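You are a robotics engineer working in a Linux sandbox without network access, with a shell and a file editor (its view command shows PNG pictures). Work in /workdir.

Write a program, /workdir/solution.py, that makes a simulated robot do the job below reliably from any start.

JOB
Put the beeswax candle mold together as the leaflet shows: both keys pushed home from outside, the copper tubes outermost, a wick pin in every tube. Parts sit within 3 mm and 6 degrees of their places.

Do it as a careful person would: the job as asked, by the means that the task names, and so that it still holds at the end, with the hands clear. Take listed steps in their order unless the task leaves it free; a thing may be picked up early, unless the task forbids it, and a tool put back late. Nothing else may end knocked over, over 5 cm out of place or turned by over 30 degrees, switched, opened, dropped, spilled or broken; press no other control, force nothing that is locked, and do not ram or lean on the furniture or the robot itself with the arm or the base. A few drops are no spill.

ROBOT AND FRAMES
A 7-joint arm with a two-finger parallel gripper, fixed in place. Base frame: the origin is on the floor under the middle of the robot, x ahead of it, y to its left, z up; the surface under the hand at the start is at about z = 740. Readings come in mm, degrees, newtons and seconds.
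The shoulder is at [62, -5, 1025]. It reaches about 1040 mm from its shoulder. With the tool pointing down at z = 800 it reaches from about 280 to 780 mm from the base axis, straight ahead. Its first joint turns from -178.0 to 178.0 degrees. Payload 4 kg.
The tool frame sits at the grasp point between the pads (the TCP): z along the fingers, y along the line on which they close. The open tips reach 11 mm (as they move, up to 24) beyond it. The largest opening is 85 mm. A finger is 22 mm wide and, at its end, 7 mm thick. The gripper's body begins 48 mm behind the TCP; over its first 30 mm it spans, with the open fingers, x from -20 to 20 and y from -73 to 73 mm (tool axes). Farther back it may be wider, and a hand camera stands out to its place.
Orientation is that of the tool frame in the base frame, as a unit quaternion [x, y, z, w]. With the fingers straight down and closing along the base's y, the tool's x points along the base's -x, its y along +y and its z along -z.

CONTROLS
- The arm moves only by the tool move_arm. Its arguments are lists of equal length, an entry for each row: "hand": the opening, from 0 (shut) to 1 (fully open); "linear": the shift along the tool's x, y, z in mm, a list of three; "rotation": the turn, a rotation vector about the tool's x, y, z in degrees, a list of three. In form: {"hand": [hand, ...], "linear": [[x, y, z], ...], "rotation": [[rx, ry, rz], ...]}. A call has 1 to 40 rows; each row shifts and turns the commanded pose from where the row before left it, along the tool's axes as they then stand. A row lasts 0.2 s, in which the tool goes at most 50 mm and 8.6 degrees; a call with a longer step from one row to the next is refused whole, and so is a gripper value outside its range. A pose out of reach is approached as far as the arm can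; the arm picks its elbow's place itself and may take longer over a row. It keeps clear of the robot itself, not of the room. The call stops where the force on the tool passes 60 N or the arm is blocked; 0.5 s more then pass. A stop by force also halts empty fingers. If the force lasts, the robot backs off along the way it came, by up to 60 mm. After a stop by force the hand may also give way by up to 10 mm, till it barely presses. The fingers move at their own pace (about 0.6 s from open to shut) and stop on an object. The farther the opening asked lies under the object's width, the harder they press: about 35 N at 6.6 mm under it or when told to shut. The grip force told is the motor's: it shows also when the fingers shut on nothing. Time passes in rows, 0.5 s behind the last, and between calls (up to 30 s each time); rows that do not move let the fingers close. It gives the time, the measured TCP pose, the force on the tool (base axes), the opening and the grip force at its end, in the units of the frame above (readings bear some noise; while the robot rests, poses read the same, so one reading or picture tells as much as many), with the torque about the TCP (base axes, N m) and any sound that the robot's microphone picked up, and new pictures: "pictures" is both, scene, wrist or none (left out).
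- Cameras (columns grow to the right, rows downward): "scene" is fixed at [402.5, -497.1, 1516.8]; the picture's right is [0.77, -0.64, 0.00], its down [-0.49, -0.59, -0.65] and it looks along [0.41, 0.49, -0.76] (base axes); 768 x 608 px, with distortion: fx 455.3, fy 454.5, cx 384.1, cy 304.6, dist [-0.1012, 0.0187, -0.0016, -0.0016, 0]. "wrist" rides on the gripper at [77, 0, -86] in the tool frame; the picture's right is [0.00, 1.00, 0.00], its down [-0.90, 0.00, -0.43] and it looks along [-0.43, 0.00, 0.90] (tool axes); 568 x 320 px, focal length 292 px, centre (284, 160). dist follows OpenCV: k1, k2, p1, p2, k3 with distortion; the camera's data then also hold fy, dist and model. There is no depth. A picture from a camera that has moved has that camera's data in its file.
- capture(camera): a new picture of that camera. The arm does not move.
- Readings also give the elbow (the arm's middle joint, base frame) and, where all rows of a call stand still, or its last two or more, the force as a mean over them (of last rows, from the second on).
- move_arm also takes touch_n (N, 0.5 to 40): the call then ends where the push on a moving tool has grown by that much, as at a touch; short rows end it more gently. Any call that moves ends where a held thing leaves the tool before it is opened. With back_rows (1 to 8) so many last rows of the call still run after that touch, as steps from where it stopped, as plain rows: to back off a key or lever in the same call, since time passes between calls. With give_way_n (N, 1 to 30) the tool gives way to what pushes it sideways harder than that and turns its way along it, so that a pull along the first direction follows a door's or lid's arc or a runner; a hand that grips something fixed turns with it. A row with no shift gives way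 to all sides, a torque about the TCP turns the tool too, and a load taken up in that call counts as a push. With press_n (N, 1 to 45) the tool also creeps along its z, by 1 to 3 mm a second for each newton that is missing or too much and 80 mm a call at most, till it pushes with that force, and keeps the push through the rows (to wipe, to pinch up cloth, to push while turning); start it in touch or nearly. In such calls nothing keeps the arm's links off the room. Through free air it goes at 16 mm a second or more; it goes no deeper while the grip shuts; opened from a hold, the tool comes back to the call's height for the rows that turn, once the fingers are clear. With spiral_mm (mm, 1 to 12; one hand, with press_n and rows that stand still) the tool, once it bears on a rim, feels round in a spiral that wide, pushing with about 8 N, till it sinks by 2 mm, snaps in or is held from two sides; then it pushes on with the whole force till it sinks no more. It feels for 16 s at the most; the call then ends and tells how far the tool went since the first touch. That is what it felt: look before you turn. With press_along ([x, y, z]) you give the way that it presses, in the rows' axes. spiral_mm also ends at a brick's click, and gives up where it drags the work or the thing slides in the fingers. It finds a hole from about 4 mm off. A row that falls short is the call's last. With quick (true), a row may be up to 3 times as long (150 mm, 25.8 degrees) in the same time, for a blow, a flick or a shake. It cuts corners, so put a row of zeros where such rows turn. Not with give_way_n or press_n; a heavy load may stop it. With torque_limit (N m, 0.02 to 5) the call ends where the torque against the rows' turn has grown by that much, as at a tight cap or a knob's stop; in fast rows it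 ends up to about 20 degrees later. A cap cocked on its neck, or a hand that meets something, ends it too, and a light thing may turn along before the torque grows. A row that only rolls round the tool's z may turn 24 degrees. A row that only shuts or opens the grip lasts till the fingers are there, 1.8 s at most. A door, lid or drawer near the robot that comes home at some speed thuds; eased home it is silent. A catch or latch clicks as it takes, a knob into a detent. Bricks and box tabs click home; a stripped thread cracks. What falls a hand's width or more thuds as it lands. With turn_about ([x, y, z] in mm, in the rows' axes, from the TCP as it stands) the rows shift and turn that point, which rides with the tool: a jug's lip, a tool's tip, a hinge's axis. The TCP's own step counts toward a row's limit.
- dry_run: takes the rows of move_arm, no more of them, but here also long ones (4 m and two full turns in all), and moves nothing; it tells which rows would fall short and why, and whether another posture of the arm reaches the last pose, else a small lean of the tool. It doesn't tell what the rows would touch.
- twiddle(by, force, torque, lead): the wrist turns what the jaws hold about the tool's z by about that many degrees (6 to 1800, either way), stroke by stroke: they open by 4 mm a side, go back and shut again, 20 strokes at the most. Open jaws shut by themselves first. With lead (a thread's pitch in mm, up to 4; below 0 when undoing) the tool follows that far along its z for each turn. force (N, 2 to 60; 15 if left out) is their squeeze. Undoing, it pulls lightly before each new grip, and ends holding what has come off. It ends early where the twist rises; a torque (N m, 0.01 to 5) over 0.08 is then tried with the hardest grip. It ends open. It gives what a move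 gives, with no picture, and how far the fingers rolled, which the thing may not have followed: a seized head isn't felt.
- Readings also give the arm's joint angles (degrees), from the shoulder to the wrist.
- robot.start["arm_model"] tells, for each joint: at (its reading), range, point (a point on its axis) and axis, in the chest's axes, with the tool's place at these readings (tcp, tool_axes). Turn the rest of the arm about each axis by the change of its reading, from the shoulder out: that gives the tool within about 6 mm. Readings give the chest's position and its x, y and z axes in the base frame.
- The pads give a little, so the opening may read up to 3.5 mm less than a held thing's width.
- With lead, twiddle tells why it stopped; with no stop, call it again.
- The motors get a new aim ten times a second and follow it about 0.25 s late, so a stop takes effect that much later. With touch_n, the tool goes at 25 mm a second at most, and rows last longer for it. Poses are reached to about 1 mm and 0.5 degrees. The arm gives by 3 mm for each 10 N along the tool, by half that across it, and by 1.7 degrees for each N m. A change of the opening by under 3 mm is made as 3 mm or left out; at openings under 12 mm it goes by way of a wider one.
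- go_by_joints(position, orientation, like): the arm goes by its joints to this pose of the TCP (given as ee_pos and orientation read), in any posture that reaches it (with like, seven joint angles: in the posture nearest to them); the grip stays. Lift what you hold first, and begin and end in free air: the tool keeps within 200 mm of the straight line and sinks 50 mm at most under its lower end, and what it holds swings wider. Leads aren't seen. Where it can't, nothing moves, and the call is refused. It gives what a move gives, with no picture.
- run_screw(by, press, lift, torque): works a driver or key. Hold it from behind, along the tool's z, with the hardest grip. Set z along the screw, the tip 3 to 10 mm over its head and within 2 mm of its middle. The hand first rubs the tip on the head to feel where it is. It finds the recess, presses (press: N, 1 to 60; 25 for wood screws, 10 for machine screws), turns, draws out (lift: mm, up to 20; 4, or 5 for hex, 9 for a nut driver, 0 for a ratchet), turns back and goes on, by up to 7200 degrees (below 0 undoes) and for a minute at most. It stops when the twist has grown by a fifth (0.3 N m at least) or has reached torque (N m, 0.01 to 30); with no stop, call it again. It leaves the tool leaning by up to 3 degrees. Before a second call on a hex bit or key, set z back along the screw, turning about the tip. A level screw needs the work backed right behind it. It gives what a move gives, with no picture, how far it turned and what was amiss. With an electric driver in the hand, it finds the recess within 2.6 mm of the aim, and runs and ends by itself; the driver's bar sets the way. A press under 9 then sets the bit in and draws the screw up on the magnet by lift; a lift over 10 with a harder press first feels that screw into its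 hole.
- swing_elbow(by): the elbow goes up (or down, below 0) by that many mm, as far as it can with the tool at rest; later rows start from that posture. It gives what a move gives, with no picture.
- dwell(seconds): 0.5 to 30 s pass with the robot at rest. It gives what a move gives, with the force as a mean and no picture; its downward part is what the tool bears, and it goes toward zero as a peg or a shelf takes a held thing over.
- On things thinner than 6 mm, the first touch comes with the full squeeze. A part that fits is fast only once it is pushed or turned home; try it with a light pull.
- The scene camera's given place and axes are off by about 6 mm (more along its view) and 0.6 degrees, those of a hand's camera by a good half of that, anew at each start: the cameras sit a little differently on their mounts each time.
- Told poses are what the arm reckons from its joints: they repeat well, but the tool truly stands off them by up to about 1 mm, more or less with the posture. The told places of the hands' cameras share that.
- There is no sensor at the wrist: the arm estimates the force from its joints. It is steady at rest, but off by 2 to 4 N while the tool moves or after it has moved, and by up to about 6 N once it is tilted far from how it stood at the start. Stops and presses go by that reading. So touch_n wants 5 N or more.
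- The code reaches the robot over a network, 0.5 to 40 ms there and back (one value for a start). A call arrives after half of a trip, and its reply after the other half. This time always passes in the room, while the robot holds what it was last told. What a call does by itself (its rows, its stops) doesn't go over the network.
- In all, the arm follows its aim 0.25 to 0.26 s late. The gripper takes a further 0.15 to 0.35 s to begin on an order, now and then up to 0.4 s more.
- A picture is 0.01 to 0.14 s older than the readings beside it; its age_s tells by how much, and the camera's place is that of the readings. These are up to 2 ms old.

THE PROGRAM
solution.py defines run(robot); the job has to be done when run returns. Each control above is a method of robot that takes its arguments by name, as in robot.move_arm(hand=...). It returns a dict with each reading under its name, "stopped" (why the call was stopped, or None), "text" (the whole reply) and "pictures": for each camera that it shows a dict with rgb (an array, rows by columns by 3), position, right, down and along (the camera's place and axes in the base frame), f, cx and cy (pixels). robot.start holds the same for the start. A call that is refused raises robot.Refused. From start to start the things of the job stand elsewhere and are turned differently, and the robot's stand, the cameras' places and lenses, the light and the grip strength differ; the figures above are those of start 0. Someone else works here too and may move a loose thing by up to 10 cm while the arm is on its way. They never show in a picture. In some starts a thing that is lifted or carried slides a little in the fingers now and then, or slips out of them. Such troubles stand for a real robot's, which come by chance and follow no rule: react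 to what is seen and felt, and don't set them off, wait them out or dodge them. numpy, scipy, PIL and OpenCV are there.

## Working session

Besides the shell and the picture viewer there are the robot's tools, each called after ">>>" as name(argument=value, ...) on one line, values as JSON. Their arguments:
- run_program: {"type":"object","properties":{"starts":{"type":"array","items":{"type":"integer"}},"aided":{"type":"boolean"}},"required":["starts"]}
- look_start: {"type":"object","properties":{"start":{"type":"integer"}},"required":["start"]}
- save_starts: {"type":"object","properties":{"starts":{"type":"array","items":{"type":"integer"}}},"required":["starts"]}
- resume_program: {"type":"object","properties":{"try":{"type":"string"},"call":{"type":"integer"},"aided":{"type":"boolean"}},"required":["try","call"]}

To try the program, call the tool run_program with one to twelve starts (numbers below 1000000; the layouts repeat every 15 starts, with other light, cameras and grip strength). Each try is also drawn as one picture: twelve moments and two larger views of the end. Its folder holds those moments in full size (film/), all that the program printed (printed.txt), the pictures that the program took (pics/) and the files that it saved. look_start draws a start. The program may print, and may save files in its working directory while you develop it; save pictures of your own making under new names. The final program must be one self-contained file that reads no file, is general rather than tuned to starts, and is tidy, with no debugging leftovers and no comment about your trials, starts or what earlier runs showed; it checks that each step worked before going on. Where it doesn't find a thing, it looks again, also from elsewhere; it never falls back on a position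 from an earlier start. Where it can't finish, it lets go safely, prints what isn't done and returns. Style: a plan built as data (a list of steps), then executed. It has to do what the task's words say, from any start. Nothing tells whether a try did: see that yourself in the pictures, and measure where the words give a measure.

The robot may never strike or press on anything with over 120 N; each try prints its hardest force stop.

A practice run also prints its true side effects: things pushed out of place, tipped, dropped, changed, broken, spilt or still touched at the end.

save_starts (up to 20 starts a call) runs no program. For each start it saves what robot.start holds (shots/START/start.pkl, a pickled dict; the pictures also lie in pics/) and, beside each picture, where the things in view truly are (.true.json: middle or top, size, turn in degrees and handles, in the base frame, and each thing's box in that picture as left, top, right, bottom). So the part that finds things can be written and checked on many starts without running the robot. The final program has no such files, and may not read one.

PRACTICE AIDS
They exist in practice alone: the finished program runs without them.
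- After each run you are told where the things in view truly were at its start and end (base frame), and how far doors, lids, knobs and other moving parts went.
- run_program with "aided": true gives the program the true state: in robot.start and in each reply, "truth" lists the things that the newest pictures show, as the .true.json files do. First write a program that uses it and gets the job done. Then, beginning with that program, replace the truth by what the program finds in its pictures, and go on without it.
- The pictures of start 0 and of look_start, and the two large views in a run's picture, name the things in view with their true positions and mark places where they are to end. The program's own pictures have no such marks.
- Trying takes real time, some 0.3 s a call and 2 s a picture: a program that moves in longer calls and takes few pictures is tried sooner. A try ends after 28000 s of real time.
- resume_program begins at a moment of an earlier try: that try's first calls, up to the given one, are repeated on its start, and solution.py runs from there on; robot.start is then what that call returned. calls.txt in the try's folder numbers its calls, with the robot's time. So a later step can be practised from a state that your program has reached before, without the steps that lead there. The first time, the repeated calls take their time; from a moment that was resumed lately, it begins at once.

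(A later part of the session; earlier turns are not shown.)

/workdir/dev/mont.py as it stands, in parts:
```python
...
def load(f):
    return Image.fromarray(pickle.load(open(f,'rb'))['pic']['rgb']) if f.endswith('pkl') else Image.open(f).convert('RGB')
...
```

>>> run_program(starts=[15,16,17,18,19,20,21,22,23,24,25,26], aided=true)

```text
start 15: the program ran to its end; ended at 30 s after 11 calls; force stops 0; side effects: none; picture: runs/007_start15/film.png
truly, at the start (base frame, mm): mold base middle [589.0, 135.0, 752.0], turned -40.0 degrees; sealing strip middle [625.0, 427.0, 758.0], turned 0.0 degrees; mold end middle [580.0, 363.0, 816.0], turned -90.0 degrees; locking key middle [599.0, 303.0, 750.0], turned -122.0 degrees; mold end middle [680.0, 363.0, 816.0], turned -90.0 degrees; locking key middle [496.0, 417.0, 758.0], turned -77.0 degrees; mold top middle [571.0, 545.0, 759.0], turned -164.0 degrees; copper tube middle [506.0, -198.0, 802.0], turned -87.0 degrees; wick pin middle [648.0, -121.0, 803.0], turned -87.0 degrees; pewter tube middle [472.0, -28.0, 751.0], turned 114.0 degrees; wick pin middle [652.0, -191.0, 803.0], turned -87.0 degrees; pewter tube middle [510.0, -268.0, 802.0], turned -87.0 degrees; wick pin middle [656.0, -261.0, 803.0], turned -87.0 degrees; pewter tube middle [571.0, -194.0, 802.0], turned -87.0 degrees; wick pin middle [712.0, -117.0, 803.0], turned -87.0 degrees; pewter tube middle [575.0, -264.0, 802.0], turned -87.0 degrees
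truly, at the end (base frame, mm): mold base middle [589.0, 135.0, 752.0], turned -40.0 degrees; sealing strip middle [625.0, 427.0, 758.0], turned 0.0 degrees; mold end middle [580.0, 363.0, 816.0], turned -90.0 degrees; locking key middle [599.0, 303.0, 750.0], turned -122.0 degrees; mold end middle [680.0, 363.0, 816.0], turned -90.0 degrees; locking key middle [496.0, 417.0, 758.0], turned -77.0 degrees; mold top middle [571.0, 545.0, 759.0], turned -164.0 degrees; copper tube middle [506.0, -198.0, 802.0], turned -87.0 degrees; wick pin middle [648.0, -121.0, 803.0], turned -87.0 degrees; pewter tube middle [472.0, -28.0, 751.0], turned 114.0 degrees; wick pin middle [652.0, -191.0, 803.0], turned -87.0 degrees; pewter tube middle [510.0, -268.0, 802.0], turned -87.0 degrees; wick pin middle [656.0, -261.0, 803.0], turned -87.0 degrees; pewter tube middle [571.0, -194.0, 802.0], turned -87.0 degrees; wick pin middle [712.0, -117.0, 803.0], turned -87.0 degrees; pewter tube middle [575.0, -264.0, 802.0], turned -87.0 degrees

start 16: the program ran to its end; ended at 31 s after 11 calls; force stops 0; side effects: none; picture: runs/007_start16/film.png
truly, at the start (base frame, mm): mold base middle [605.0, 202.0, 752.0], turned 17.0 degrees; sealing strip middle [625.0, 527.0, 758.0], turned 0.0 degrees; mold end middle [580.0, 463.0, 816.0], turned -90.0 degrees; locking key middle [503.0, 414.0, 750.0], turned 7.0 degrees; mold end middle [680.0, 463.0, 816.0], turned -90.0 degrees; locking key middle [570.0, 401.0, 750.0], turned -142.0 degrees; mold top middle [551.0, 619.0, 764.0], turned -14.0 degrees; copper tube middle [547.0, -93.0, 802.0], turned 115.0 degrees; wick pin middle [625.0, -27.0, 803.0], turned -90.0 degrees; pewter tube middle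 [465.0, 59.0, 751.0], turned -106.0 degrees; wick pin middle [625.0, -97.0, 803.0], turned -90.0 degrees; pewter tube middle [480.0, -165.0, 802.0], turned -90.0 degrees; wick pin middle [625.0, -167.0, 803.0], turned -90.0 degrees; pewter tube middle [759.0, -185.0, 751.0], turned -43.0 degrees; wick pin middle [690.0, -27.0, 803.0], turned -90.0 degrees; pewter tube middle [545.0, -165.0, 802.0], turned -90.0 degrees
truly, at the end (base frame, mm): mold base middle [605.0, 202.0, 752.0], turned 17.0 degrees; sealing strip middle [625.0, 527.0, 758.0], turned 0.0 degrees; mold end middle [580.0, 463.0, 816.0], turned -90.0 degrees; locking key middle [503.0, 414.0, 750.0], turned 7.0 degrees; mold end middle [680.0, 463.0, 816.0], turned -90.0 degrees; locking key middle [570.0, 401.0, 750.0], turned -142.0 degrees; mold top middle [551.0, 619.0, 764.0], turned -14.0 degrees; copper tube middle [547.0, -93.0, 802.0], turned 115.0 degrees; wick pin middle [625.0, -27.0, 803.0], turned -90.0 degrees; pewter tube middle [465.0, 59.0, 751.0], turned -106.0 degrees; wick pin middle [625.0, -97.0, 803.0], turned -90.0 degrees; pewter tube middle [480.0, -165.0, 802.0], turned -90.0 degrees; wick pin middle [625.0, -167.0, 803.0], turned -90.0 degrees; pewter tube middle [759.0, -185.0, 751.0], turned -43.0 degrees; wick pin middle [690.0, -27.0, 803.0], turned -90.0 degrees; pewter tube middle [545.0, -165.0, 802.0], turned -90.0 degrees

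start 17: the program ran to its end; ended at 11 s after 11 calls; force stops 0; side effects: none; picture: runs/007_start17/film.png
truly, at the start (base frame, mm): mold base middle [614.0, 192.0, 752.0], turned -76.0 degrees; sealing strip middle [575.0, 477.0, 758.0], turned 0.0 degrees; mold end middle [530.0, 413.0, 816.0], turned -90.0 degrees; locking key middle [442.0, 335.0, 750.0], turned -126.0 degrees; mold end middle [630.0, 413.0, 816.0], turned -90.0 degrees; locking key middle [456.0, 407.0, 758.0], turned 175.0 degrees; mold top middle [500.0, 595.0, 759.0], turned 21.0 degrees; copper tube middle [429.0, -131.0, 802.0], turned -90.0 degrees; wick pin middle [576.0, -63.0, 803.0], turned -90.0 degrees; pewter tube middle [382.0, -159.0, 751.0], turned -177.0 degrees; wick pin middle [575.0, -133.0, 803.0], turned -90.0 degrees; pewter tube middle [429.0, -201.0, 802.0], turned -90.0 degrees; wick pin middle [575.0, -203.0, 803.0], turned -90.0 degrees; pewter tube middle [494.0, -132.0, 802.0], turned -90.0 degrees; wick pin middle [641.0, -64.0, 803.0], turned -90.0 degrees; pewter tube middle [731.0, -197.0, 751.0], turned 75.0 degrees
truly, at the end (base frame, mm): mold base middle [614.0, 192.0, 752.0], turned -76.0 degrees; sealing strip middle [575.0, 477.0, 758.0], turned 0.0 degrees; mold end middle [530.0, 413.0, 816.0], turned -90.0 degrees; locking key middle [442.0, 335.0, 750.0], turned -126.0 degrees; mold end middle [630.0, 413.0, 816.0], turned -90.0 degrees; locking key middle [456.0, 407.0, 758.0], turned 175.0 degrees; mold top middle [500.0, 595.0, 759.0], turned 21.0 degrees; copper tube middle [429.0, -131.0, 802.0], turned -90.0 degrees; wick pin middle [576.0, -63.0, 803.0], turned -90.0 degrees; pewter tube middle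 [382.0, -159.0, 751.0], turned -177.0 degrees; wick pin middle [575.0, -133.0, 803.0], turned -90.0 degrees; pewter tube middle [429.0, -201.0, 802.0], turned -90.0 degrees; wick pin middle [575.0, -203.0, 803.0], turned -90.0 degrees; pewter tube middle [494.0, -132.0, 802.0], turned -90.0 degrees; wick pin middle [641.0, -64.0, 803.0], turned -90.0 degrees; pewter tube middle [731.0, -197.0, 751.0], turned 75.0 degrees
fell short
fell short
fell short
fell short
fell short
fell short
fell short
fell short
fell short
fell short

start 18: the program ran to its end; ended at 11 s after 11 calls; force stops 0; side effects: none; picture: runs/007_start18/film.png
truly, at the start (base frame, mm): mold base middle [585.0, 217.0, 752.0], turned -14.0 degrees; sealing strip middle [575.0, 477.0, 758.0], turned 0.0 degrees; mold end middle [530.0, 413.0, 816.0], turned -90.0 degrees; locking key middle [382.0, 465.0, 758.0], turned -127.0 degrees; mold end middle [630.0, 413.0, 816.0], turned -90.0 degrees; locking key middle [471.0, 337.0, 750.0], turned 64.0 degrees; mold top middle [558.0, 635.0, 747.0], turned -2.0 degrees; copper tube middle [430.0, -126.0, 802.0], turned -94.0 degrees; wick pin middle [581.0, -68.0, 803.0], turned -94.0 degrees; pewter tube middle [618.0, -3.0, 751.0], turned -105.0 degrees; wick pin middle [576.0, -138.0, 803.0], turned -94.0 degrees; pewter tube middle [425.0, -195.0, 802.0], turned -94.0 degrees; wick pin middle [571.0, -208.0, 803.0], turned -94.0 degrees; pewter tube middle [495.0, -130.0, 802.0], turned -94.0 degrees; wick pin middle [645.0, -73.0, 803.0], turned -94.0 degrees; pewter tube middle [490.0, -200.0, 802.0], turned -94.0 degrees
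truly, at the end (base frame, mm): mold base middle [585.0, 217.0, 752.0], turned -14.0 degrees; sealing strip middle [575.0, 477.0, 758.0], turned 0.0 degrees; mold end middle [530.0, 413.0, 816.0], turned -90.0 degrees; locking key middle [382.0, 465.0, 758.0], turned -127.0 degrees; mold end middle [630.0, 413.0, 816.0], turned -90.0 degrees; locking key middle [471.0, 337.0, 750.0], turned 64.0 degrees; mold top middle [558.0, 635.0, 747.0], turned -2.0 degrees; copper tube middle [430.0, -126.0, 802.0], turned -94.0 degrees; wick pin middle [581.0, -68.0, 803.0], turned -94.0 degrees; pewter tube middle [618.0, -3.0, 751.0], turned -105.0 degrees; wick pin middle [576.0, -138.0, 803.0], turned -94.0 degrees; pewter tube middle [425.0, -195.0, 802.0], turned -94.0 degrees; wick pin middle [571.0, -208.0, 803.0], turned -94.0 degrees; pewter tube middle [495.0, -130.0, 802.0], turned -94.0 degrees; wick pin middle [645.0, -73.0, 803.0], turned -94.0 degrees; pewter tube middle [490.0, -200.0, 802.0], turned -94.0 degrees
fell short
fell short
fell short
fell short
fell short
fell short
fell short
fell short
fell short
fell short

start 19: the program ran to its end; ended at 33 s after 11 calls; force stops 0; side effects: none; picture: runs/007_start19/film.png
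truly, at the start (base frame, mm): mold base middle [486.0, 223.0, 752.0], turned 151.0 degrees; sealing strip middle [525.0, 527.0, 758.0], turned 0.0 degrees; mold end middle [480.0, 463.0, 816.0], turned -90.0 degrees; locking key middle [353.0, 517.0, 758.0], turned -10.0 degrees; mold end middle [580.0, 463.0, 816.0], turned -90.0 degrees; locking key middle [374.0, 427.0, 758.0], turned -28.0 degrees; mold top middle [447.0, 655.0, 759.0], turned 18.0 degrees; copper tube middle [378.0, -77.0, 802.0], turned -88.0 degrees; wick pin middle [522.0, -4.0, 803.0], turned -88.0 degrees; pewter tube middle [512.0, -225.0, 751.0], turned -85.0 degrees; wick pin middle [524.0, -74.0, 803.0], turned -88.0 degrees; pewter tube middle [381.0, -147.0, 802.0], turned -88.0 degrees; wick pin middle [526.0, -144.0, 803.0], turned -88.0 degrees; pewter tube middle [443.0, -75.0, 802.0], turned -88.0 degrees; wick pin middle [587.0, -2.0, 803.0], turned -88.0 degrees; pewter tube middle [446.0, -145.0, 802.0], turned -88.0 degrees
truly, at the end (base frame, mm): mold base middle [486.0, 223.0, 752.0], turned 151.0 degrees; sealing strip middle [525.0, 527.0, 758.0], turned 0.0 degrees; mold end middle [480.0, 463.0, 816.0], turned -90.0 degrees; locking key middle [353.0, 517.0, 758.0], turned -10.0 degrees; mold end middle [580.0, 463.0, 816.0], turned -90.0 degrees; locking key middle [374.0, 427.0, 758.0], turned -28.0 degrees; mold top middle [447.0, 655.0, 759.0], turned 18.0 degrees; copper tube middle [378.0, -77.0, 802.0], turned -88.0 degrees; wick pin middle [522.0, -4.0, 803.0], turned -88.0 degrees; pewter tube middle [512.0, -225.0, 751.0], turned -85.0 degrees; wick pin middle [524.0, -74.0, 803.0], turned -88.0 degrees; pewter tube middle [381.0, -147.0, 802.0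], turned -88.0 degrees; wick pin middle [526.0, -144.0, 803.0], turned -88.0 degrees; pewter tube middle [443.0, -75.0, 802.0], turned -88.0 degrees; wick pin middle [587.0, -2.0, 803.0], turned -88.0 degrees; pewter tube middle [446.0, -145.0, 802.0], turned -88.0 degrees

start 20: the program ran to its end; ended at 31 s after 11 calls; force stops 0; side effects: none; picture: runs/007_start20/film.png
truly, at the start (base frame, mm): mold base middle [465.0, 263.0, 752.0], turned 101.0 degrees; sealing strip middle [525.0, 527.0, 758.0], turned 0.0 degrees; mold end middle [480.0, 463.0, 816.0], turned -90.0 degrees; locking key middle [360.0, 478.0, 758.0], turned -39.0 degrees; mold end middle [580.0, 463.0, 816.0], turned -90.0 degrees; locking key middle [343.0, 385.0, 750.0], turned -54.0 degrees; mold top middle [485.0, 602.0, 764.0], turned 0.0 degrees; copper tube middle [380.0, -95.0, 802.0], turned -90.0 degrees; wick pin middle [526.0, -27.0, 803.0], turned -90.0 degrees; pewter tube middle [457.0, 60.0, 751.0], turned 50.0 degrees; wick pin middle [526.0, -97.0, 803.0], turned -90.0 degrees; pewter tube middle [679.0, -130.0, 751.0], turned -23.0 degrees; wick pin middle [526.0, -167.0, 803.0], turned -90.0 degrees; pewter tube middle [445.0, -95.0, 802.0], turned -90.0 degrees; wick pin middle [591.0, -27.0, 803.0], turned -90.0 degrees; pewter tube middle [357.0, -219.0, 751.0], turned 57.0 degrees
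truly, at the end (base frame, mm): mold base middle [465.0, 263.0, 752.0], turned 101.0 degrees; sealing strip middle [525.0, 527.0, 758.0], turned 0.0 degrees; mold end middle [480.0, 463.0, 816.0], turned -90.0 degrees; locking key middle [360.0, 478.0, 758.0], turned -39.0 degrees; mold end middle [580.0, 463.0, 816.0], turned -90.0 degrees; locking key middle [343.0, 385.0, 750.0], turned -54.0 degrees; mold top middle [485.0, 602.0, 764.0], turned 0.0 degrees; copper tube middle [380.0, -95.0, 802.0], turned -90.0 degrees; wick pin middle [526.0, -27.0, 803.0], turned -90.0 degrees; pewter tube middle [457.0, 60.0, 751.0], turned 50.0 degrees; wick pin middle [526.0, -97.0, 803.0], turned -90.0 degrees; pewter tube middle [679.0, -130.0, 751.0], turned -23.0 degrees; wick pin middle [526.0, -167.0, 803.0], turned -90.0 degrees; pewter tube middle [445.0, -95.0, 802.0], turned -90.0 degrees; wick pin middle [591.0, -27.0, 803.0], turned -90.0 degrees; pewter tube middle [357.0, -219.0, 751.0], turned 57.0 degrees

start 21: the program ran to its end; ended at 33 s after 11 calls; force stops 0; side effects: none; picture: runs/007_start21/film.png
truly, at the start (base frame, mm): mold base middle [544.0, 81.0, 752.0], turned 1.0 degrees; sealing strip middle [578.0, 367.0, 758.0], turned -5.0 degrees; mold end middle [528.0, 307.0, 816.0], turned -95.0 degrees; locking key middle [469.0, 251.0, 750.0], turned -176.0 degrees; mold end middle [628.0, 299.0, 816.0], turned -95.0 degrees; locking key middle [398.0, 341.0, 758.0], turned -16.0 degrees; mold top middle [545.0, 445.0, 764.0], turned -5.0 degrees; copper tube middle [446.0, -240.0, 802.0], turned -87.0 degrees; wick pin middle [588.0, -163.0, 803.0], turned -87.0 degrees; pewter tube middle [582.0, -386.0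, 751.0], turned -122.0 degrees; wick pin middle [592.0, -233.0, 803.0], turned -87.0 degrees; pewter tube middle [450.0, -310.0, 802.0], turned -87.0 degrees; wick pin middle [596.0, -303.0, 803.0], turned -87.0 degrees; pewter tube middle [545.0, -217.0, 802.0], turned -92.0 degrees; wick pin middle [653.0, -160.0, 803.0], turned -87.0 degrees; pewter tube middle [515.0, -306.0, 802.0], turned -87.0 degrees
truly, at the end (base frame, mm): mold base middle [544.0, 81.0, 752.0], turned 1.0 degrees; sealing strip middle [578.0, 367.0, 758.0], turned -5.0 degrees; mold end middle [528.0, 307.0, 816.0], turned -95.0 degrees; locking key middle [469.0, 251.0, 750.0], turned -176.0 degrees; mold end middle [628.0, 299.0, 816.0], turned -95.0 degrees; locking key middle [398.0, 341.0, 758.0], turned -16.0 degrees; mold top middle [545.0, 445.0, 764.0], turned -5.0 degrees; copper tube middle [446.0, -240.0, 802.0], turned -87.0 degrees; wick pin middle [588.0, -163.0, 803.0], turned -87.0 degrees; pewter tube middle [582.0, -386.0, 751.0], turned -122.0 degrees; wick pin middle [592.0, -233.0, 803.0], turned -87.0 degrees; pewter tube middle [450.0, -310.0, 802.0], turned -87.0 degrees; wick pin middle [596.0, -303.0, 803.0], turned -87.0 degrees; pewter tube middle [545.0, -217.0, 802.0], turned -92.0 degrees; pewter tube middle [515.0, -306.0, 802.0], turned -87.0 degrees; wick pin middle [657.0, -230.0, 803.0], turned -87.0 degrees

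start 22: the program ran to its end; ended at 33 s after 11 calls; force stops 0; side effects: none; picture: runs/007_start22/film.png
truly, at the start (base frame, mm): mold base middle [538.0, 212.0, 752.0], turned -116.0 degrees; sealing strip middle [534.0, 528.0, 758.0], turned 0.0 degrees; mold end middle [488.0, 464.0, 816.0], turned -90.0 degrees; locking key middle [537.0, 411.0, 754.0], turned 120.0 degrees; mold end middle [588.0, 464.0, 816.0], turned -90.0 degrees; locking key middle [381.0, 424.0, 756.0], turned -156.0 degrees; mold top middle [469.0, 671.0, 756.0], turned 12.0 degrees; copper tube middle [385.0, -100.0, 802.0], turned -89.0 degrees; wick pin middle [529.0, -28.0, 803.0], turned -89.0 degrees; pewter tube middle [331.0, -30.0, 751.0], turned -12.0 degrees; wick pin middle [531.0, -98.0, 803.0], turned -89.0 degrees; pewter tube middle [694.0, -171.0, 751.0], turned -158.0 degrees; wick pin middle [533.0, -168.0, 803.0], turned -89.0 degrees; pewter tube middle [646.0, -142.0, 751.0], turned 172.0 degrees; wick pin middle [594.0, -27.0, 803.0], turned -89.0 degrees; pewter tube middle [451.0, -168.0, 802.0], turned -89.0 degrees
truly, at the end (base frame, mm): mold base middle [538.0, 212.0, 752.0], turned -116.0 degrees; sealing strip middle [534.0, 528.0, 758.0], turned 0.0 degrees; mold end middle [488.0, 464.0, 816.0], turned -90.0 degrees; locking key middle [537.0, 411.0, 754.0], turned 120.0 degrees; mold end middle [588.0, 464.0, 816.0], turned -90.0 degrees; locking key middle [381.0, 424.0, 756.0], turned -156.0 degrees; mold top middle [469.0, 671.0, 756.0], turned 12.0 degrees; copper tube middle [385.0, -100.0, 802.0], turned -89.0 degrees; wick pin middle [529.0, -28.0, 803.0], turned -89.0 degrees; pewter tube middle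 [331.0, -30.0, 751.0], turned -12.0 degrees; wick pin middle [531.0, -98.0, 803.0], turned -89.0 degrees; pewter tube middle [694.0, -171.0, 751.0], turned -158.0 degrees; wick pin middle [533.0, -168.0, 803.0], turned -89.0 degrees; pewter tube middle [646.0, -142.0, 751.0], turned 172.0 degrees; wick pin middle [594.0, -27.0, 803.0], turned -89.0 degrees; pewter tube middle [451.0, -168.0, 802.0], turned -89.0 degrees

start 23: the program ran to its end; ended at 30 s after 11 calls; force stops 0; side effects: none; picture: runs/007_start23/film.png
truly, at the start (base frame, mm): mold base middle [486.0, 152.0, 752.0], turned 78.0 degrees; sealing strip middle [575.0, 427.0, 758.0], turned 0.0 degrees; mold end middle [530.0, 363.0, 816.0], turned -90.0 degrees; locking key middle [421.0, 425.0, 758.0], turned 0.0 degrees; mold end middle [630.0, 363.0, 816.0], turned -90.0 degrees; locking key middle [464.0, 330.0, 758.0], turned 0.0 degrees; mold top middle [535.0, 502.0, 764.0], turned 0.0 degrees; copper tube middle [430.0, -195.0, 802.0], turned -90.0 degrees; wick pin middle [575.0, -127.0, 803.0], turned -90.0 degrees; pewter tube middle [455.0, -48.0, 751.0], turned -112.0 degrees; wick pin middle [576.0, -197.0, 803.0], turned -90.0 degrees; pewter tube middle [430.0, -265.0, 802.0], turned -90.0 degrees; wick pin middle [575.0, -267.0, 803.0], turned -90.0 degrees; pewter tube middle [495.0, -195.0, 802.0], turned -90.0 degrees; wick pin middle [640.0, -127.0, 803.0], turned -90.0 degrees; pewter tube middle [722.0, -262.0, 751.0], turned 164.0 degrees
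truly, at the end (base frame, mm): mold base middle [486.0, 152.0, 752.0], turned 78.0 degrees; sealing strip middle [575.0, 427.0, 758.0], turned 0.0 degrees; mold end middle [530.0, 363.0, 816.0], turned -90.0 degrees; mold end middle [630.0, 363.0, 816.0], turned -90.0 degrees; locking key middle [464.0, 330.0, 758.0], turned 0.0 degrees; mold top middle [535.0, 502.0, 764.0], turned 0.0 degrees; copper tube middle [430.0, -195.0, 802.0], turned -90.0 degrees; wick pin middle [575.0, -127.0, 803.0], turned -90.0 degrees; pewter tube middle [455.0, -48.0, 751.0], turned -112.0 degrees; wick pin middle [576.0, -197.0, 803.0], turned -90.0 degrees; pewter tube middle [430.0, -265.0, 802.0], turned -90.0 degrees; wick pin middle [575.0, -267.0, 803.0], turned -90.0 degrees; pewter tube middle [495.0, -195.0, 802.0], turned -90.0 degrees; wick pin middle [640.0, -127.0, 803.0], turned -90.0 degrees; pewter tube middle [722.0, -262.0, 751.0], turned 164.0 degrees; wick pin middle [640.0, -197.0, 803.0], turned -90.0 degrees

start 24: the program ran to its end; ended at 31 s after 11 calls; force stops 0; side effects: none; picture: runs/007_start24/film.png
truly, at the start (base frame, mm): mold base middle [603.0, 75.0, 752.0], turned -175.0 degrees; sealing strip middle [625.0, 327.0, 758.0], turned 0.0 degrees; mold end middle [580.0, 263.0, 816.0], turned -90.0 degrees; locking key middle [489.0, 273.0, 758.0], turned 23.0 degrees; mold end middle [680.0, 263.0, 816.0], turned -90.0 degrees; locking key middle [556.0, 190.0, 750.0], turned -32.0 degrees; mold top middle [585.0, 402.0, 764.0], turned 0.0 degrees; copper tube middle [497.0, -295.0, 802.0], turned -89.0 degrees; wick pin middle [643.0, -224.0, 803.0], turned -89.0 degrees; pewter tube middle [479.0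, -160.0, 751.0], turned 135.0 degrees; wick pin middle [643.0, -294.0, 803.0], turned -89.0 degrees; pewter tube middle [790.0, -349.0, 751.0], turned -142.0 degrees; wick pin middle [644.0, -364.0, 803.0], turned -89.0 degrees; pewter tube middle [562.0, -294.0, 802.0], turned -89.0 degrees; wick pin middle [707.0, -223.0, 803.0], turned -89.0 degrees; pewter tube middle [613.0, -344.0, 799.0], turned -155.0 degrees
truly, at the end (base frame, mm): mold base middle [603.0, 75.0, 752.0], turned -175.0 degrees; sealing strip middle [625.0, 327.0, 758.0], turned 0.0 degrees; mold end middle [580.0, 263.0, 816.0], turned -90.0 degrees; locking key middle [489.0, 273.0, 758.0], turned 23.0 degrees; mold end middle [680.0, 263.0, 816.0], turned -90.0 degrees; locking key middle [556.0, 190.0, 750.0], turned -32.0 degrees; mold top middle [585.0, 402.0, 764.0], turned 0.0 degrees; copper tube middle [497.0, -295.0, 802.0], turned -89.0 degrees; wick pin middle [643.0, -224.0, 803.0], turned -89.0 degrees; pewter tube middle [479.0, -160.0, 751.0], turned 135.0 degrees; wick pin middle [643.0, -294.0, 803.0], turned -89.0 degrees; pewter tube middle [790.0, -349.0, 751.0], turned -142.0 degrees; wick pin middle [644.0, -364.0, 803.0], turned -89.0 degrees; pewter tube middle [562.0, -294.0, 802.0], turned -89.0 degrees; wick pin middle [707.0, -223.0, 803.0], turned -89.0 degrees; pewter tube middle [613.0, -344.0, 799.0], turned -155.0 degrees

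start 25: the program ran to its end; ended at 31 s after 11 calls; force stops 0; side effects: none; picture: runs/007_start25/film.png
truly, at the start (base frame, mm): mold base middle [560.0, -3.0, 752.0], turned 132.0 degrees; sealing strip middle [575.0, 327.0, 758.0], turned 0.0 degrees; mold end middle [530.0, 263.0, 816.0], turned -90.0 degrees; locking key middle [390.0, 310.0, 758.0], turned -46.0 degrees; mold end middle [630.0, 263.0, 816.0], turned -90.0 degrees; locking key middle [559.0, 187.0, 750.0], turned -110.0 degrees; mold top middle [548.0, 419.0, 764.0], turned 178.0 degrees; copper tube middle [431.0, -285.0, 802.0], turned -89.0 degrees; wick pin middle [577.0, -215.0, 803.0], turned -89.0 degrees; pewter tube middle [429.0, -429.0, 751.0], turned 47.0 degrees; wick pin middle [577.0, -285.0, 803.0], turned -89.0 degrees; pewter tube middle [432.0, -355.0, 802.0], turned -89.0 degrees; wick pin middle [578.0, -355.0, 803.0], turned -89.0 degrees; pewter tube middle [699.0, -342.0, 751.0], turned 1.0 degrees; wick pin middle [641.0, -214.0, 803.0], turned -89.0 degrees; pewter tube middle [497.0, -355.0, 802.0], turned -89.0 degrees
truly, at the end (base frame, mm): mold base middle [560.0, -3.0, 752.0], turned 132.0 degrees; sealing strip middle [575.0, 327.0, 758.0], turned 0.0 degrees; mold end middle [530.0, 263.0, 816.0], turned -90.0 degrees; locking key middle [390.0, 310.0, 758.0], turned -46.0 degrees; mold end middle [630.0, 263.0, 816.0], turned -90.0 degrees; locking key middle [559.0, 187.0, 750.0], turned -110.0 degrees; mold top middle [548.0, 419.0, 764.0], turned 178.0 degrees; copper tube middle [431.0, -285.0, 802.0], turned -89.0 degrees; wick pin middle [577.0, -215.0, 803.0], turned -89.0 degrees; pewter tube middle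 [429.0, -429.0, 751.0], turned 47.0 degrees; wick pin middle [577.0, -285.0, 803.0], turned -89.0 degrees; pewter tube middle [432.0, -355.0, 802.0], turned -89.0 degrees; wick pin middle [578.0, -355.0, 803.0], turned -89.0 degrees; pewter tube middle [699.0, -342.0, 751.0], turned 1.0 degrees; wick pin middle [641.0, -214.0, 803.0], turned -89.0 degrees; pewter tube middle [497.0, -355.0, 802.0], turned -89.0 degrees

start 26: the program ran to its end; ended at 31 s after 11 calls; force stops 0; side effects: none; picture: runs/007_start26/film.png
truly, at the start (base frame, mm): mold base middle [465.0, 114.0, 752.0], turned 93.0 degrees; sealing strip middle [525.0, 427.0, 758.0], turned 0.0 degrees; mold end middle [480.0, 363.0, 816.0], turned -90.0 degrees; locking key middle [371.0, 425.0, 758.0], turned 0.0 degrees; mold end middle [580.0, 363.0, 816.0], turned -90.0 degrees; locking key middle [565.0, 302.0, 750.0], turned 165.0 degrees; mold top middle [494.0, 549.0, 758.0], turned 156.0 degrees; copper tube middle [380.0, -195.0, 802.0], turned -90.0 degrees; wick pin middle [526.0, -127.0, 803.0], turned -90.0 degrees; pewter tube middle [345.0, -34.0, 751.0], turned 8.0 degrees; wick pin middle [526.0, -197.0, 803.0], turned -90.0 degrees; pewter tube middle [380.0, -265.0, 802.0], turned -90.0 degrees; wick pin middle [526.0, -267.0, 803.0], turned -90.0 degrees; pewter tube middle [677.0, -265.0, 751.0], turned 152.0 degrees; wick pin middle [591.0, -127.0, 803.0], turned -90.0 degrees; pewter tube middle [445.0, -265.0, 802.0], turned -90.0 degrees
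truly, at the end (base frame, mm): mold base middle [465.0, 114.0, 752.0], turned 93.0 degrees; sealing strip middle [525.0, 427.0, 758.0], turned 0.0 degrees; mold end middle [480.0, 363.0, 816.0], turned -90.0 degrees; locking key middle [371.0, 425.0, 758.0], turned 0.0 degrees; mold end middle [580.0, 363.0, 816.0], turned -90.0 degrees; locking key middle [565.0, 302.0, 750.0], turned 165.0 degrees; mold top middle [494.0, 549.0, 758.0], turned 156.0 degrees; copper tube middle [380.0, -195.0, 802.0], turned -90.0 degrees; wick pin middle [526.0, -127.0, 803.0], turned -90.0 degrees; pewter tube middle [345.0, -34.0, 751.0], turned 8.0 degrees; wick pin middle [526.0, -197.0, 803.0], turned -90.0 degrees; pewter tube middle [380.0, -265.0, 802.0], turned -90.0 degrees; wick pin middle [526.0, -267.0, 803.0], turned -90.0 degrees; pewter tube middle [677.0, -265.0, 751.0], turned 152.0 degrees; wick pin middle [591.0, -127.0, 803.0], turned -90.0 degrees; pewter tube middle [445.0, -265.0, 802.0], turned -90.0 degrees
```

>>> run_program(starts=[27,28,29], aided=true)

```text
start 27: the program ran to its end; ended at 30 s after 11 calls; force stops 0; side effects: none; picture: runs/008_start27/film.png
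truly, at the start (base frame, mm): mold base middle [537.0, 40.0, 752.0], turned 35.0 degrees; sealing strip middle [575.0, 377.0, 758.0], turned 0.0 degrees; mold end middle [530.0, 313.0, 816.0], turned -90.0 degrees; locking key middle [421.0, 375.0, 758.0], turned 0.0 degrees; mold end middle [630.0, 313.0, 816.0], turned -90.0 degrees; locking key middle [617.0, 245.0, 750.0], turned -18.0 degrees; mold top middle [543.0, 537.0, 756.0], turned 50.0 degrees; copper tube middle [464.0, -246.0, 802.0], turned -90.0 degrees; wick pin middle [610.0, -178.0, 803.0], turned -90.0 degrees; pewter tube middle [463.0, -387.0, 751.0], turned 80.0 degrees; wick pin middle [611.0, -248.0, 803.0], turned -90.0 degrees; pewter tube middle [464.0, -316.0, 802.0], turned -90.0 degrees; wick pin middle [610.0, -318.0, 803.0], turned -90.0 degrees; pewter tube middle [756.0, -308.0, 751.0], turned -43.0 degrees; wick pin middle [675.0, -178.0, 803.0], turned -90.0 degrees; pewter tube middle [564.0, -281.0, 802.0], turned 147.0 degrees
truly, at the end (base frame, mm): mold base middle [537.0, 40.0, 752.0], turned 35.0 degrees; sealing strip middle [575.0, 377.0, 758.0], turned 0.0 degrees; mold end middle [530.0, 313.0, 816.0], turned -90.0 degrees; locking key middle [421.0, 375.0, 758.0], turned 0.0 degrees; mold end middle [630.0, 313.0, 816.0], turned -90.0 degrees; locking key middle [617.0, 245.0, 750.0], turned -18.0 degrees; mold top middle [543.0, 537.0, 756.0], turned 50.0 degrees; copper tube middle [464.0, -246.0, 802.0], turned -90.0 degrees; wick pin middle [610.0, -178.0, 803.0], turned -90.0 degrees; pewter tube middle [463.0, -387.0, 751.0], turned 80.0 degrees; wick pin middle [611.0, -248.0, 803.0], turned -90.0 degrees; pewter tube middle [464.0, -316.0, 802.0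], turned -90.0 degrees; wick pin middle [610.0, -318.0, 803.0], turned -90.0 degrees; pewter tube middle [756.0, -308.0, 751.0], turned -43.0 degrees; wick pin middle [675.0, -178.0, 803.0], turned -90.0 degrees; pewter tube middle [564.0, -281.0, 802.0], turned 147.0 degrees
fell short

start 28: the program ran to its end; ended at 31 s after 11 calls; force stops 0; side effects: none; picture: runs/008_start28/film.png
truly, at the start (base frame, mm): mold base middle [605.0, 167.0, 752.0], turned -2.0 degrees; sealing strip middle [620.0, 465.0, 758.0], turned 3.0 degrees; mold end middle [578.0, 398.0, 816.0], turned -87.0 degrees; locking key middle [476.0, 384.0, 758.0], turned -100.0 degrees; mold end middle [678.0, 403.0, 816.0], turned -87.0 degrees; locking key middle [519.0, 406.0, 758.0], turned 105.0 degrees; mold top middle [618.0, 618.0, 753.0], turned -132.0 degrees; copper tube middle [480.0, -145.0, 802.0], turned -90.0 degrees; wick pin middle [626.0, -77.0, 803.0], turned -90.0 degrees; pewter tube middle [433.0, -185.0, 751.0], turned -7.0 degrees; wick pin middle [626.0, -147.0, 803.0], turned -90.0 degrees; pewter tube middle [480.0, -215.0, 802.0], turned -90.0 degrees; wick pin middle [626.0, -217.0, 803.0], turned -90.0 degrees; pewter tube middle [545.0, -145.0, 802.0], turned -90.0 degrees; wick pin middle [691.0, -77.0, 803.0], turned -90.0 degrees; pewter tube middle [525.0, -402.0, 750.0], turned -46.0 degrees
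truly, at the end (base frame, mm): mold base middle [605.0, 167.0, 752.0], turned -2.0 degrees; sealing strip middle [620.0, 465.0, 758.0], turned 3.0 degrees; mold end middle [578.0, 398.0, 816.0], turned -87.0 degrees; locking key middle [476.0, 384.0, 758.0], turned -100.0 degrees; mold end middle [678.0, 403.0, 816.0], turned -87.0 degrees; locking key middle [519.0, 406.0, 758.0], turned 105.0 degrees; mold top middle [618.0, 618.0, 753.0], turned -132.0 degrees; copper tube middle [480.0, -145.0, 802.0], turned -90.0 degrees; wick pin middle [626.0, -77.0, 803.0], turned -90.0 degrees; pewter tube middle [433.0, -185.0, 751.0], turned -7.0 degrees; wick pin middle [626.0, -147.0, 803.0], turned -90.0 degrees; pewter tube middle [480.0, -215.0, 802.0], turned -90.0 degrees; wick pin middle [626.0, -217.0, 803.0], turned -90.0 degrees; pewter tube middle [545.0, -145.0, 802.0], turned -90.0 degrees; wick pin middle [691.0, -77.0, 803.0], turned -90.0 degrees; pewter tube middle [525.0, -402.0, 750.0], turned -46.0 degrees

start 29: the program ran to its end; ended at 30 s after 11 calls; force stops 0; side effects: none; picture: runs/008_start29/film.png
truly, at the start (base frame, mm): mold base middle [568.0, 159.0, 752.0], turned -165.0 degrees; sealing strip middle [575.0, 477.0, 758.0], turned 0.0 degrees; mold end middle [530.0, 413.0, 816.0], turned -90.0 degrees; locking key middle [421.0, 475.0, 758.0], turned 0.0 degrees; mold end middle [630.0, 413.0, 816.0], turned -90.0 degrees; locking key middle [546.0, 332.0, 750.0], turned 133.0 degrees; mold top middle [498.0, 572.0, 764.0], turned 5.0 degrees; copper tube middle [430.0, -145.0, 802.0], turned -90.0 degrees; wick pin middle [576.0, -77.0, 803.0], turned -90.0 degrees; pewter tube middle [428.0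, -15.0, 751.0], turned -74.0 degrees; wick pin middle [576.0, -147.0, 803.0], turned -90.0 degrees; pewter tube middle [430.0, -215.0, 802.0], turned -90.0 degrees; wick pin middle [576.0, -217.0, 803.0], turned -90.0 degrees; pewter tube middle [538.0, -106.0, 759.0], turned 6.0 degrees; wick pin middle [640.0, -77.0, 803.0], turned -90.0 degrees; pewter tube middle [495.0, -215.0, 802.0], turned -90.0 degrees
truly, at the end (base frame, mm): mold base middle [568.0, 159.0, 752.0], turned -165.0 degrees; sealing strip middle [575.0, 477.0, 758.0], turned 0.0 degrees; mold end middle [530.0, 413.0, 816.0], turned -90.0 degrees; locking key middle [421.0, 475.0, 758.0], turned 0.0 degrees; mold end middle [630.0, 413.0, 816.0], turned -90.0 degrees; locking key middle [546.0, 332.0, 750.0], turned 133.0 degrees; mold top middle [498.0, 572.0, 764.0], turned 5.0 degrees; copper tube middle [430.0, -145.0, 802.0], turned -90.0 degrees; wick pin middle [576.0, -77.0, 803.0], turned -90.0 degrees; pewter tube middle [428.0, -15.0, 751.0], turned -74.0 degrees; wick pin middle [576.0, -147.0, 803.0], turned -90.0 degrees; pewter tube middle [430.0, -215.0, 802.0], turned -90.0 degrees; wick pin middle [576.0, -217.0, 803.0], turned -90.0 degrees; pewter tube middle [538.0, -106.0, 759.0], turned 6.0 degrees; wick pin middle [640.0, -77.0, 803.0], turned -90.0 degrees; pewter tube middle [495.0, -215.0, 802.0], turned -90.0 degrees
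```

```bash
cd /workdir; ls runs; cat runs/*_start{1[5-9],2?}/printed.txt
```

```text
002_start9
003_start0
004_start0
005_start0
006_start0
007_start15
007_start16
007_start17
007_start18
007_start19
007_start20
007_start21
007_start22
007_start23
007_start24
007_start25
007_start26
008_start27
008_start28
008_start29
fell short
fell short
fell short
fell short
fell short
fell short
fell short
fell short
fell short
fell short
fell short
fell short
fell short
fell short
fell short
fell short
fell short
fell short
fell short
fell short
fell short
```

```bash
cd /workdir; head -c 1500 runs/007_start17/calls.txt; echo; python3 - <<'E'
import pickle,numpy as np
for r in('007_start17','007_start18','008_start27'):
    o=pickle.load(open(f'/workdir/runs/{r}/survey.pkl','rb'))
    print(r)
    for d in o[:4]: print('  ',d['t'],d['ee_pos'],d['orientation'],d['joint angles'],d['stopped'])
    print(o[1]['text'][:600])
E
```

```text
1 1.2 s move_arm
2 4.3 s move_arm
3 5.0 s move_arm
4 5.8 s move_arm
5 6.5 s move_arm
6 7.2 s move_arm
7 7.9 s move_arm
8 8.6 s move_arm
9 9.3 s move_arm
10 10.0 s move_arm
11 10.8 s move_arm

007_start17
   0.0 [455.4, -65.5, 1041.8] [0.001, 1.0, 0.001, 0.001] [117.7, -45.6, 80.6, 93.5, 45.0, 94.1, 143.1] None
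   4.3 [422.8, 80.7, 1064.0] [-0.643, 0.761, 0.003, 0.082] [146.0, -67.7, 45.1, 101.8, 60.2, 117.5, 175.3] None
   5.0 [422.6, 83.5, 1064.3] [-0.646, 0.759, 0.003, 0.082] [146.4, -67.6, 45.2, 101.8, 60.1, 117.3, 175.5] None
   5.8 [422.7, 83.5, 1063.1] [-0.65, 0.755, -0.002, 0.083] [146.4, -67.6, 45.2, 102.2, 60.4, 117.4, 175.7] None
t: 4.3
ee_pos: [422.8, 80.7, 1064.0]
orientation: [-0.643, 0.761, 0.003, 0.082]
contact_force: [1.0, 0.1, 1.0]
moment: [0.09, 0.44, 0.11]
width: 85.2
grasp_force: 0.0
joint angles: [146.0, -67.7, 45.1, 101.8, 60.2, 117.5, 175.3]
elbow: [385.0, -209.9, 1188.9]
out of reach, approached as far as the arm can: row 13 (row 13: joint 6, 7 at its end (1 is at the shoulder); short by 11.0 mm and 7.0 degrees)
joints allow a turn about the tool's z of: [360.0, 0.0]
chest position: [-0.1, -0.1, 1025.0]
chest axes: [[1.0, 0.0, 0.0], [0.0, 1.0, 0.0], [0.0, 0.0, 1.0]]
007_start18
   0.0 [459.3, -23.8, 1039.4] [0.0, 1.0, 0.0, 0.0] [125.7, -51.6, 74.3, 93.9, 50.0, 99.7, 131.3] None
   4.2 [422.9, 113.8, 1063.3] [-0.67, 0.737, -0.001, 0.086] [151.5, -67.7, 45.6, 101.5, 61.8, 117.6, 175.2] None
   5.0 [422.8, 116.6, 1062.3] [-0.673, 0.735, -0.001, 0.086] [151.8, -67.7, 45.9, 101.5, 61.9, 117.4, 175.5] None
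   5.7 [422.7, 116.8, 1062.1] [-0.673, 0.734, -0.005, 0.091] [151.7, -67.7, 45.7, 102.2, 62.2, 117.1, 175.2] None
t: 4.2
ee_pos: [422.9, 113.8, 1063.3]
orientation: [-0.67, 0.737, -0.001, 0.086]
contact_force: [1.8, -2.7, -2.2]
moment: [0.29, 0.21, 0.22]
width: 85.2
grasp_force: 0.0
joint angles: [151.5, -67.7, 45.6, 101.5, 61.8, 117.6, 175.2]
elbow: [404.1, -178.9, 1188.1]
out of reach, approached as far as the arm can: row 14 (row 14: joint 6, 7 at its end (1 is at the shoulder); short by 9.0 mm and 6.0 degrees)
joints allow a turn about the tool's z of: [360.0, 0.0]
chest position: [0.1, 0.2, 1024.8]
chest axes: [[1.0, 0.0, 0.0], [0.0, 1.0, 0.0], [0.0, 0.0, 1.0]]
008_start27
   0.0 [446.7, 4.4, 1102.9] [0.0, 1.0, 0.001, 0.0] [125.5, -39.3, 78.8, 86.4, 39.0, 99.8, 138.0] None
   6.5 [369.5, 333.3, 1039.1] [0.91, 0.351, 0.206, -0.081] [165.5, -7.8, 112.7, 110.6, 16.4, 41.8, -18.7] None
   8.3 [454.8, 390.6, 1039.6] [0.914, 0.339, 0.209, -0.077] [175.5, -40.8, 94.4, 94.2, 60.3, 66.2, -49.3] None
   10.8 [676.9, 169.4, 1038.8] [0.968, 0.121, 0.217, -0.029] [157.3, -48.1, 101.3, 76.6, 62.0, 70.3, -38.1] None
t: 6.5
ee_pos: [369.5, 333.3, 1039.1]
orientation: [0.91, 0.351, 0.206, -0.081]
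contact_force: [-0.5, -0.2, 1.0]
mean force: [-0.16, -0.47, 0.42]
moment: [-0.1, -0.09, -0.2]
width: 85.3
grasp_force: 0.1
joint angles: [165.5, -7.8, 112.7, 110.6, 16.4, 41.8, -18.7]
elbow: [113.1, 1.0, 1441.8]
joints allow a turn about the tool's z of: [160.0, -240.0]
chest position: [-0.1, -0.0, 1024.9]
chest axes: [[1.0, 0.0, 0.0], [0.0, 1.0, 0.0], [0.0, 0.0, 1.0]]
```

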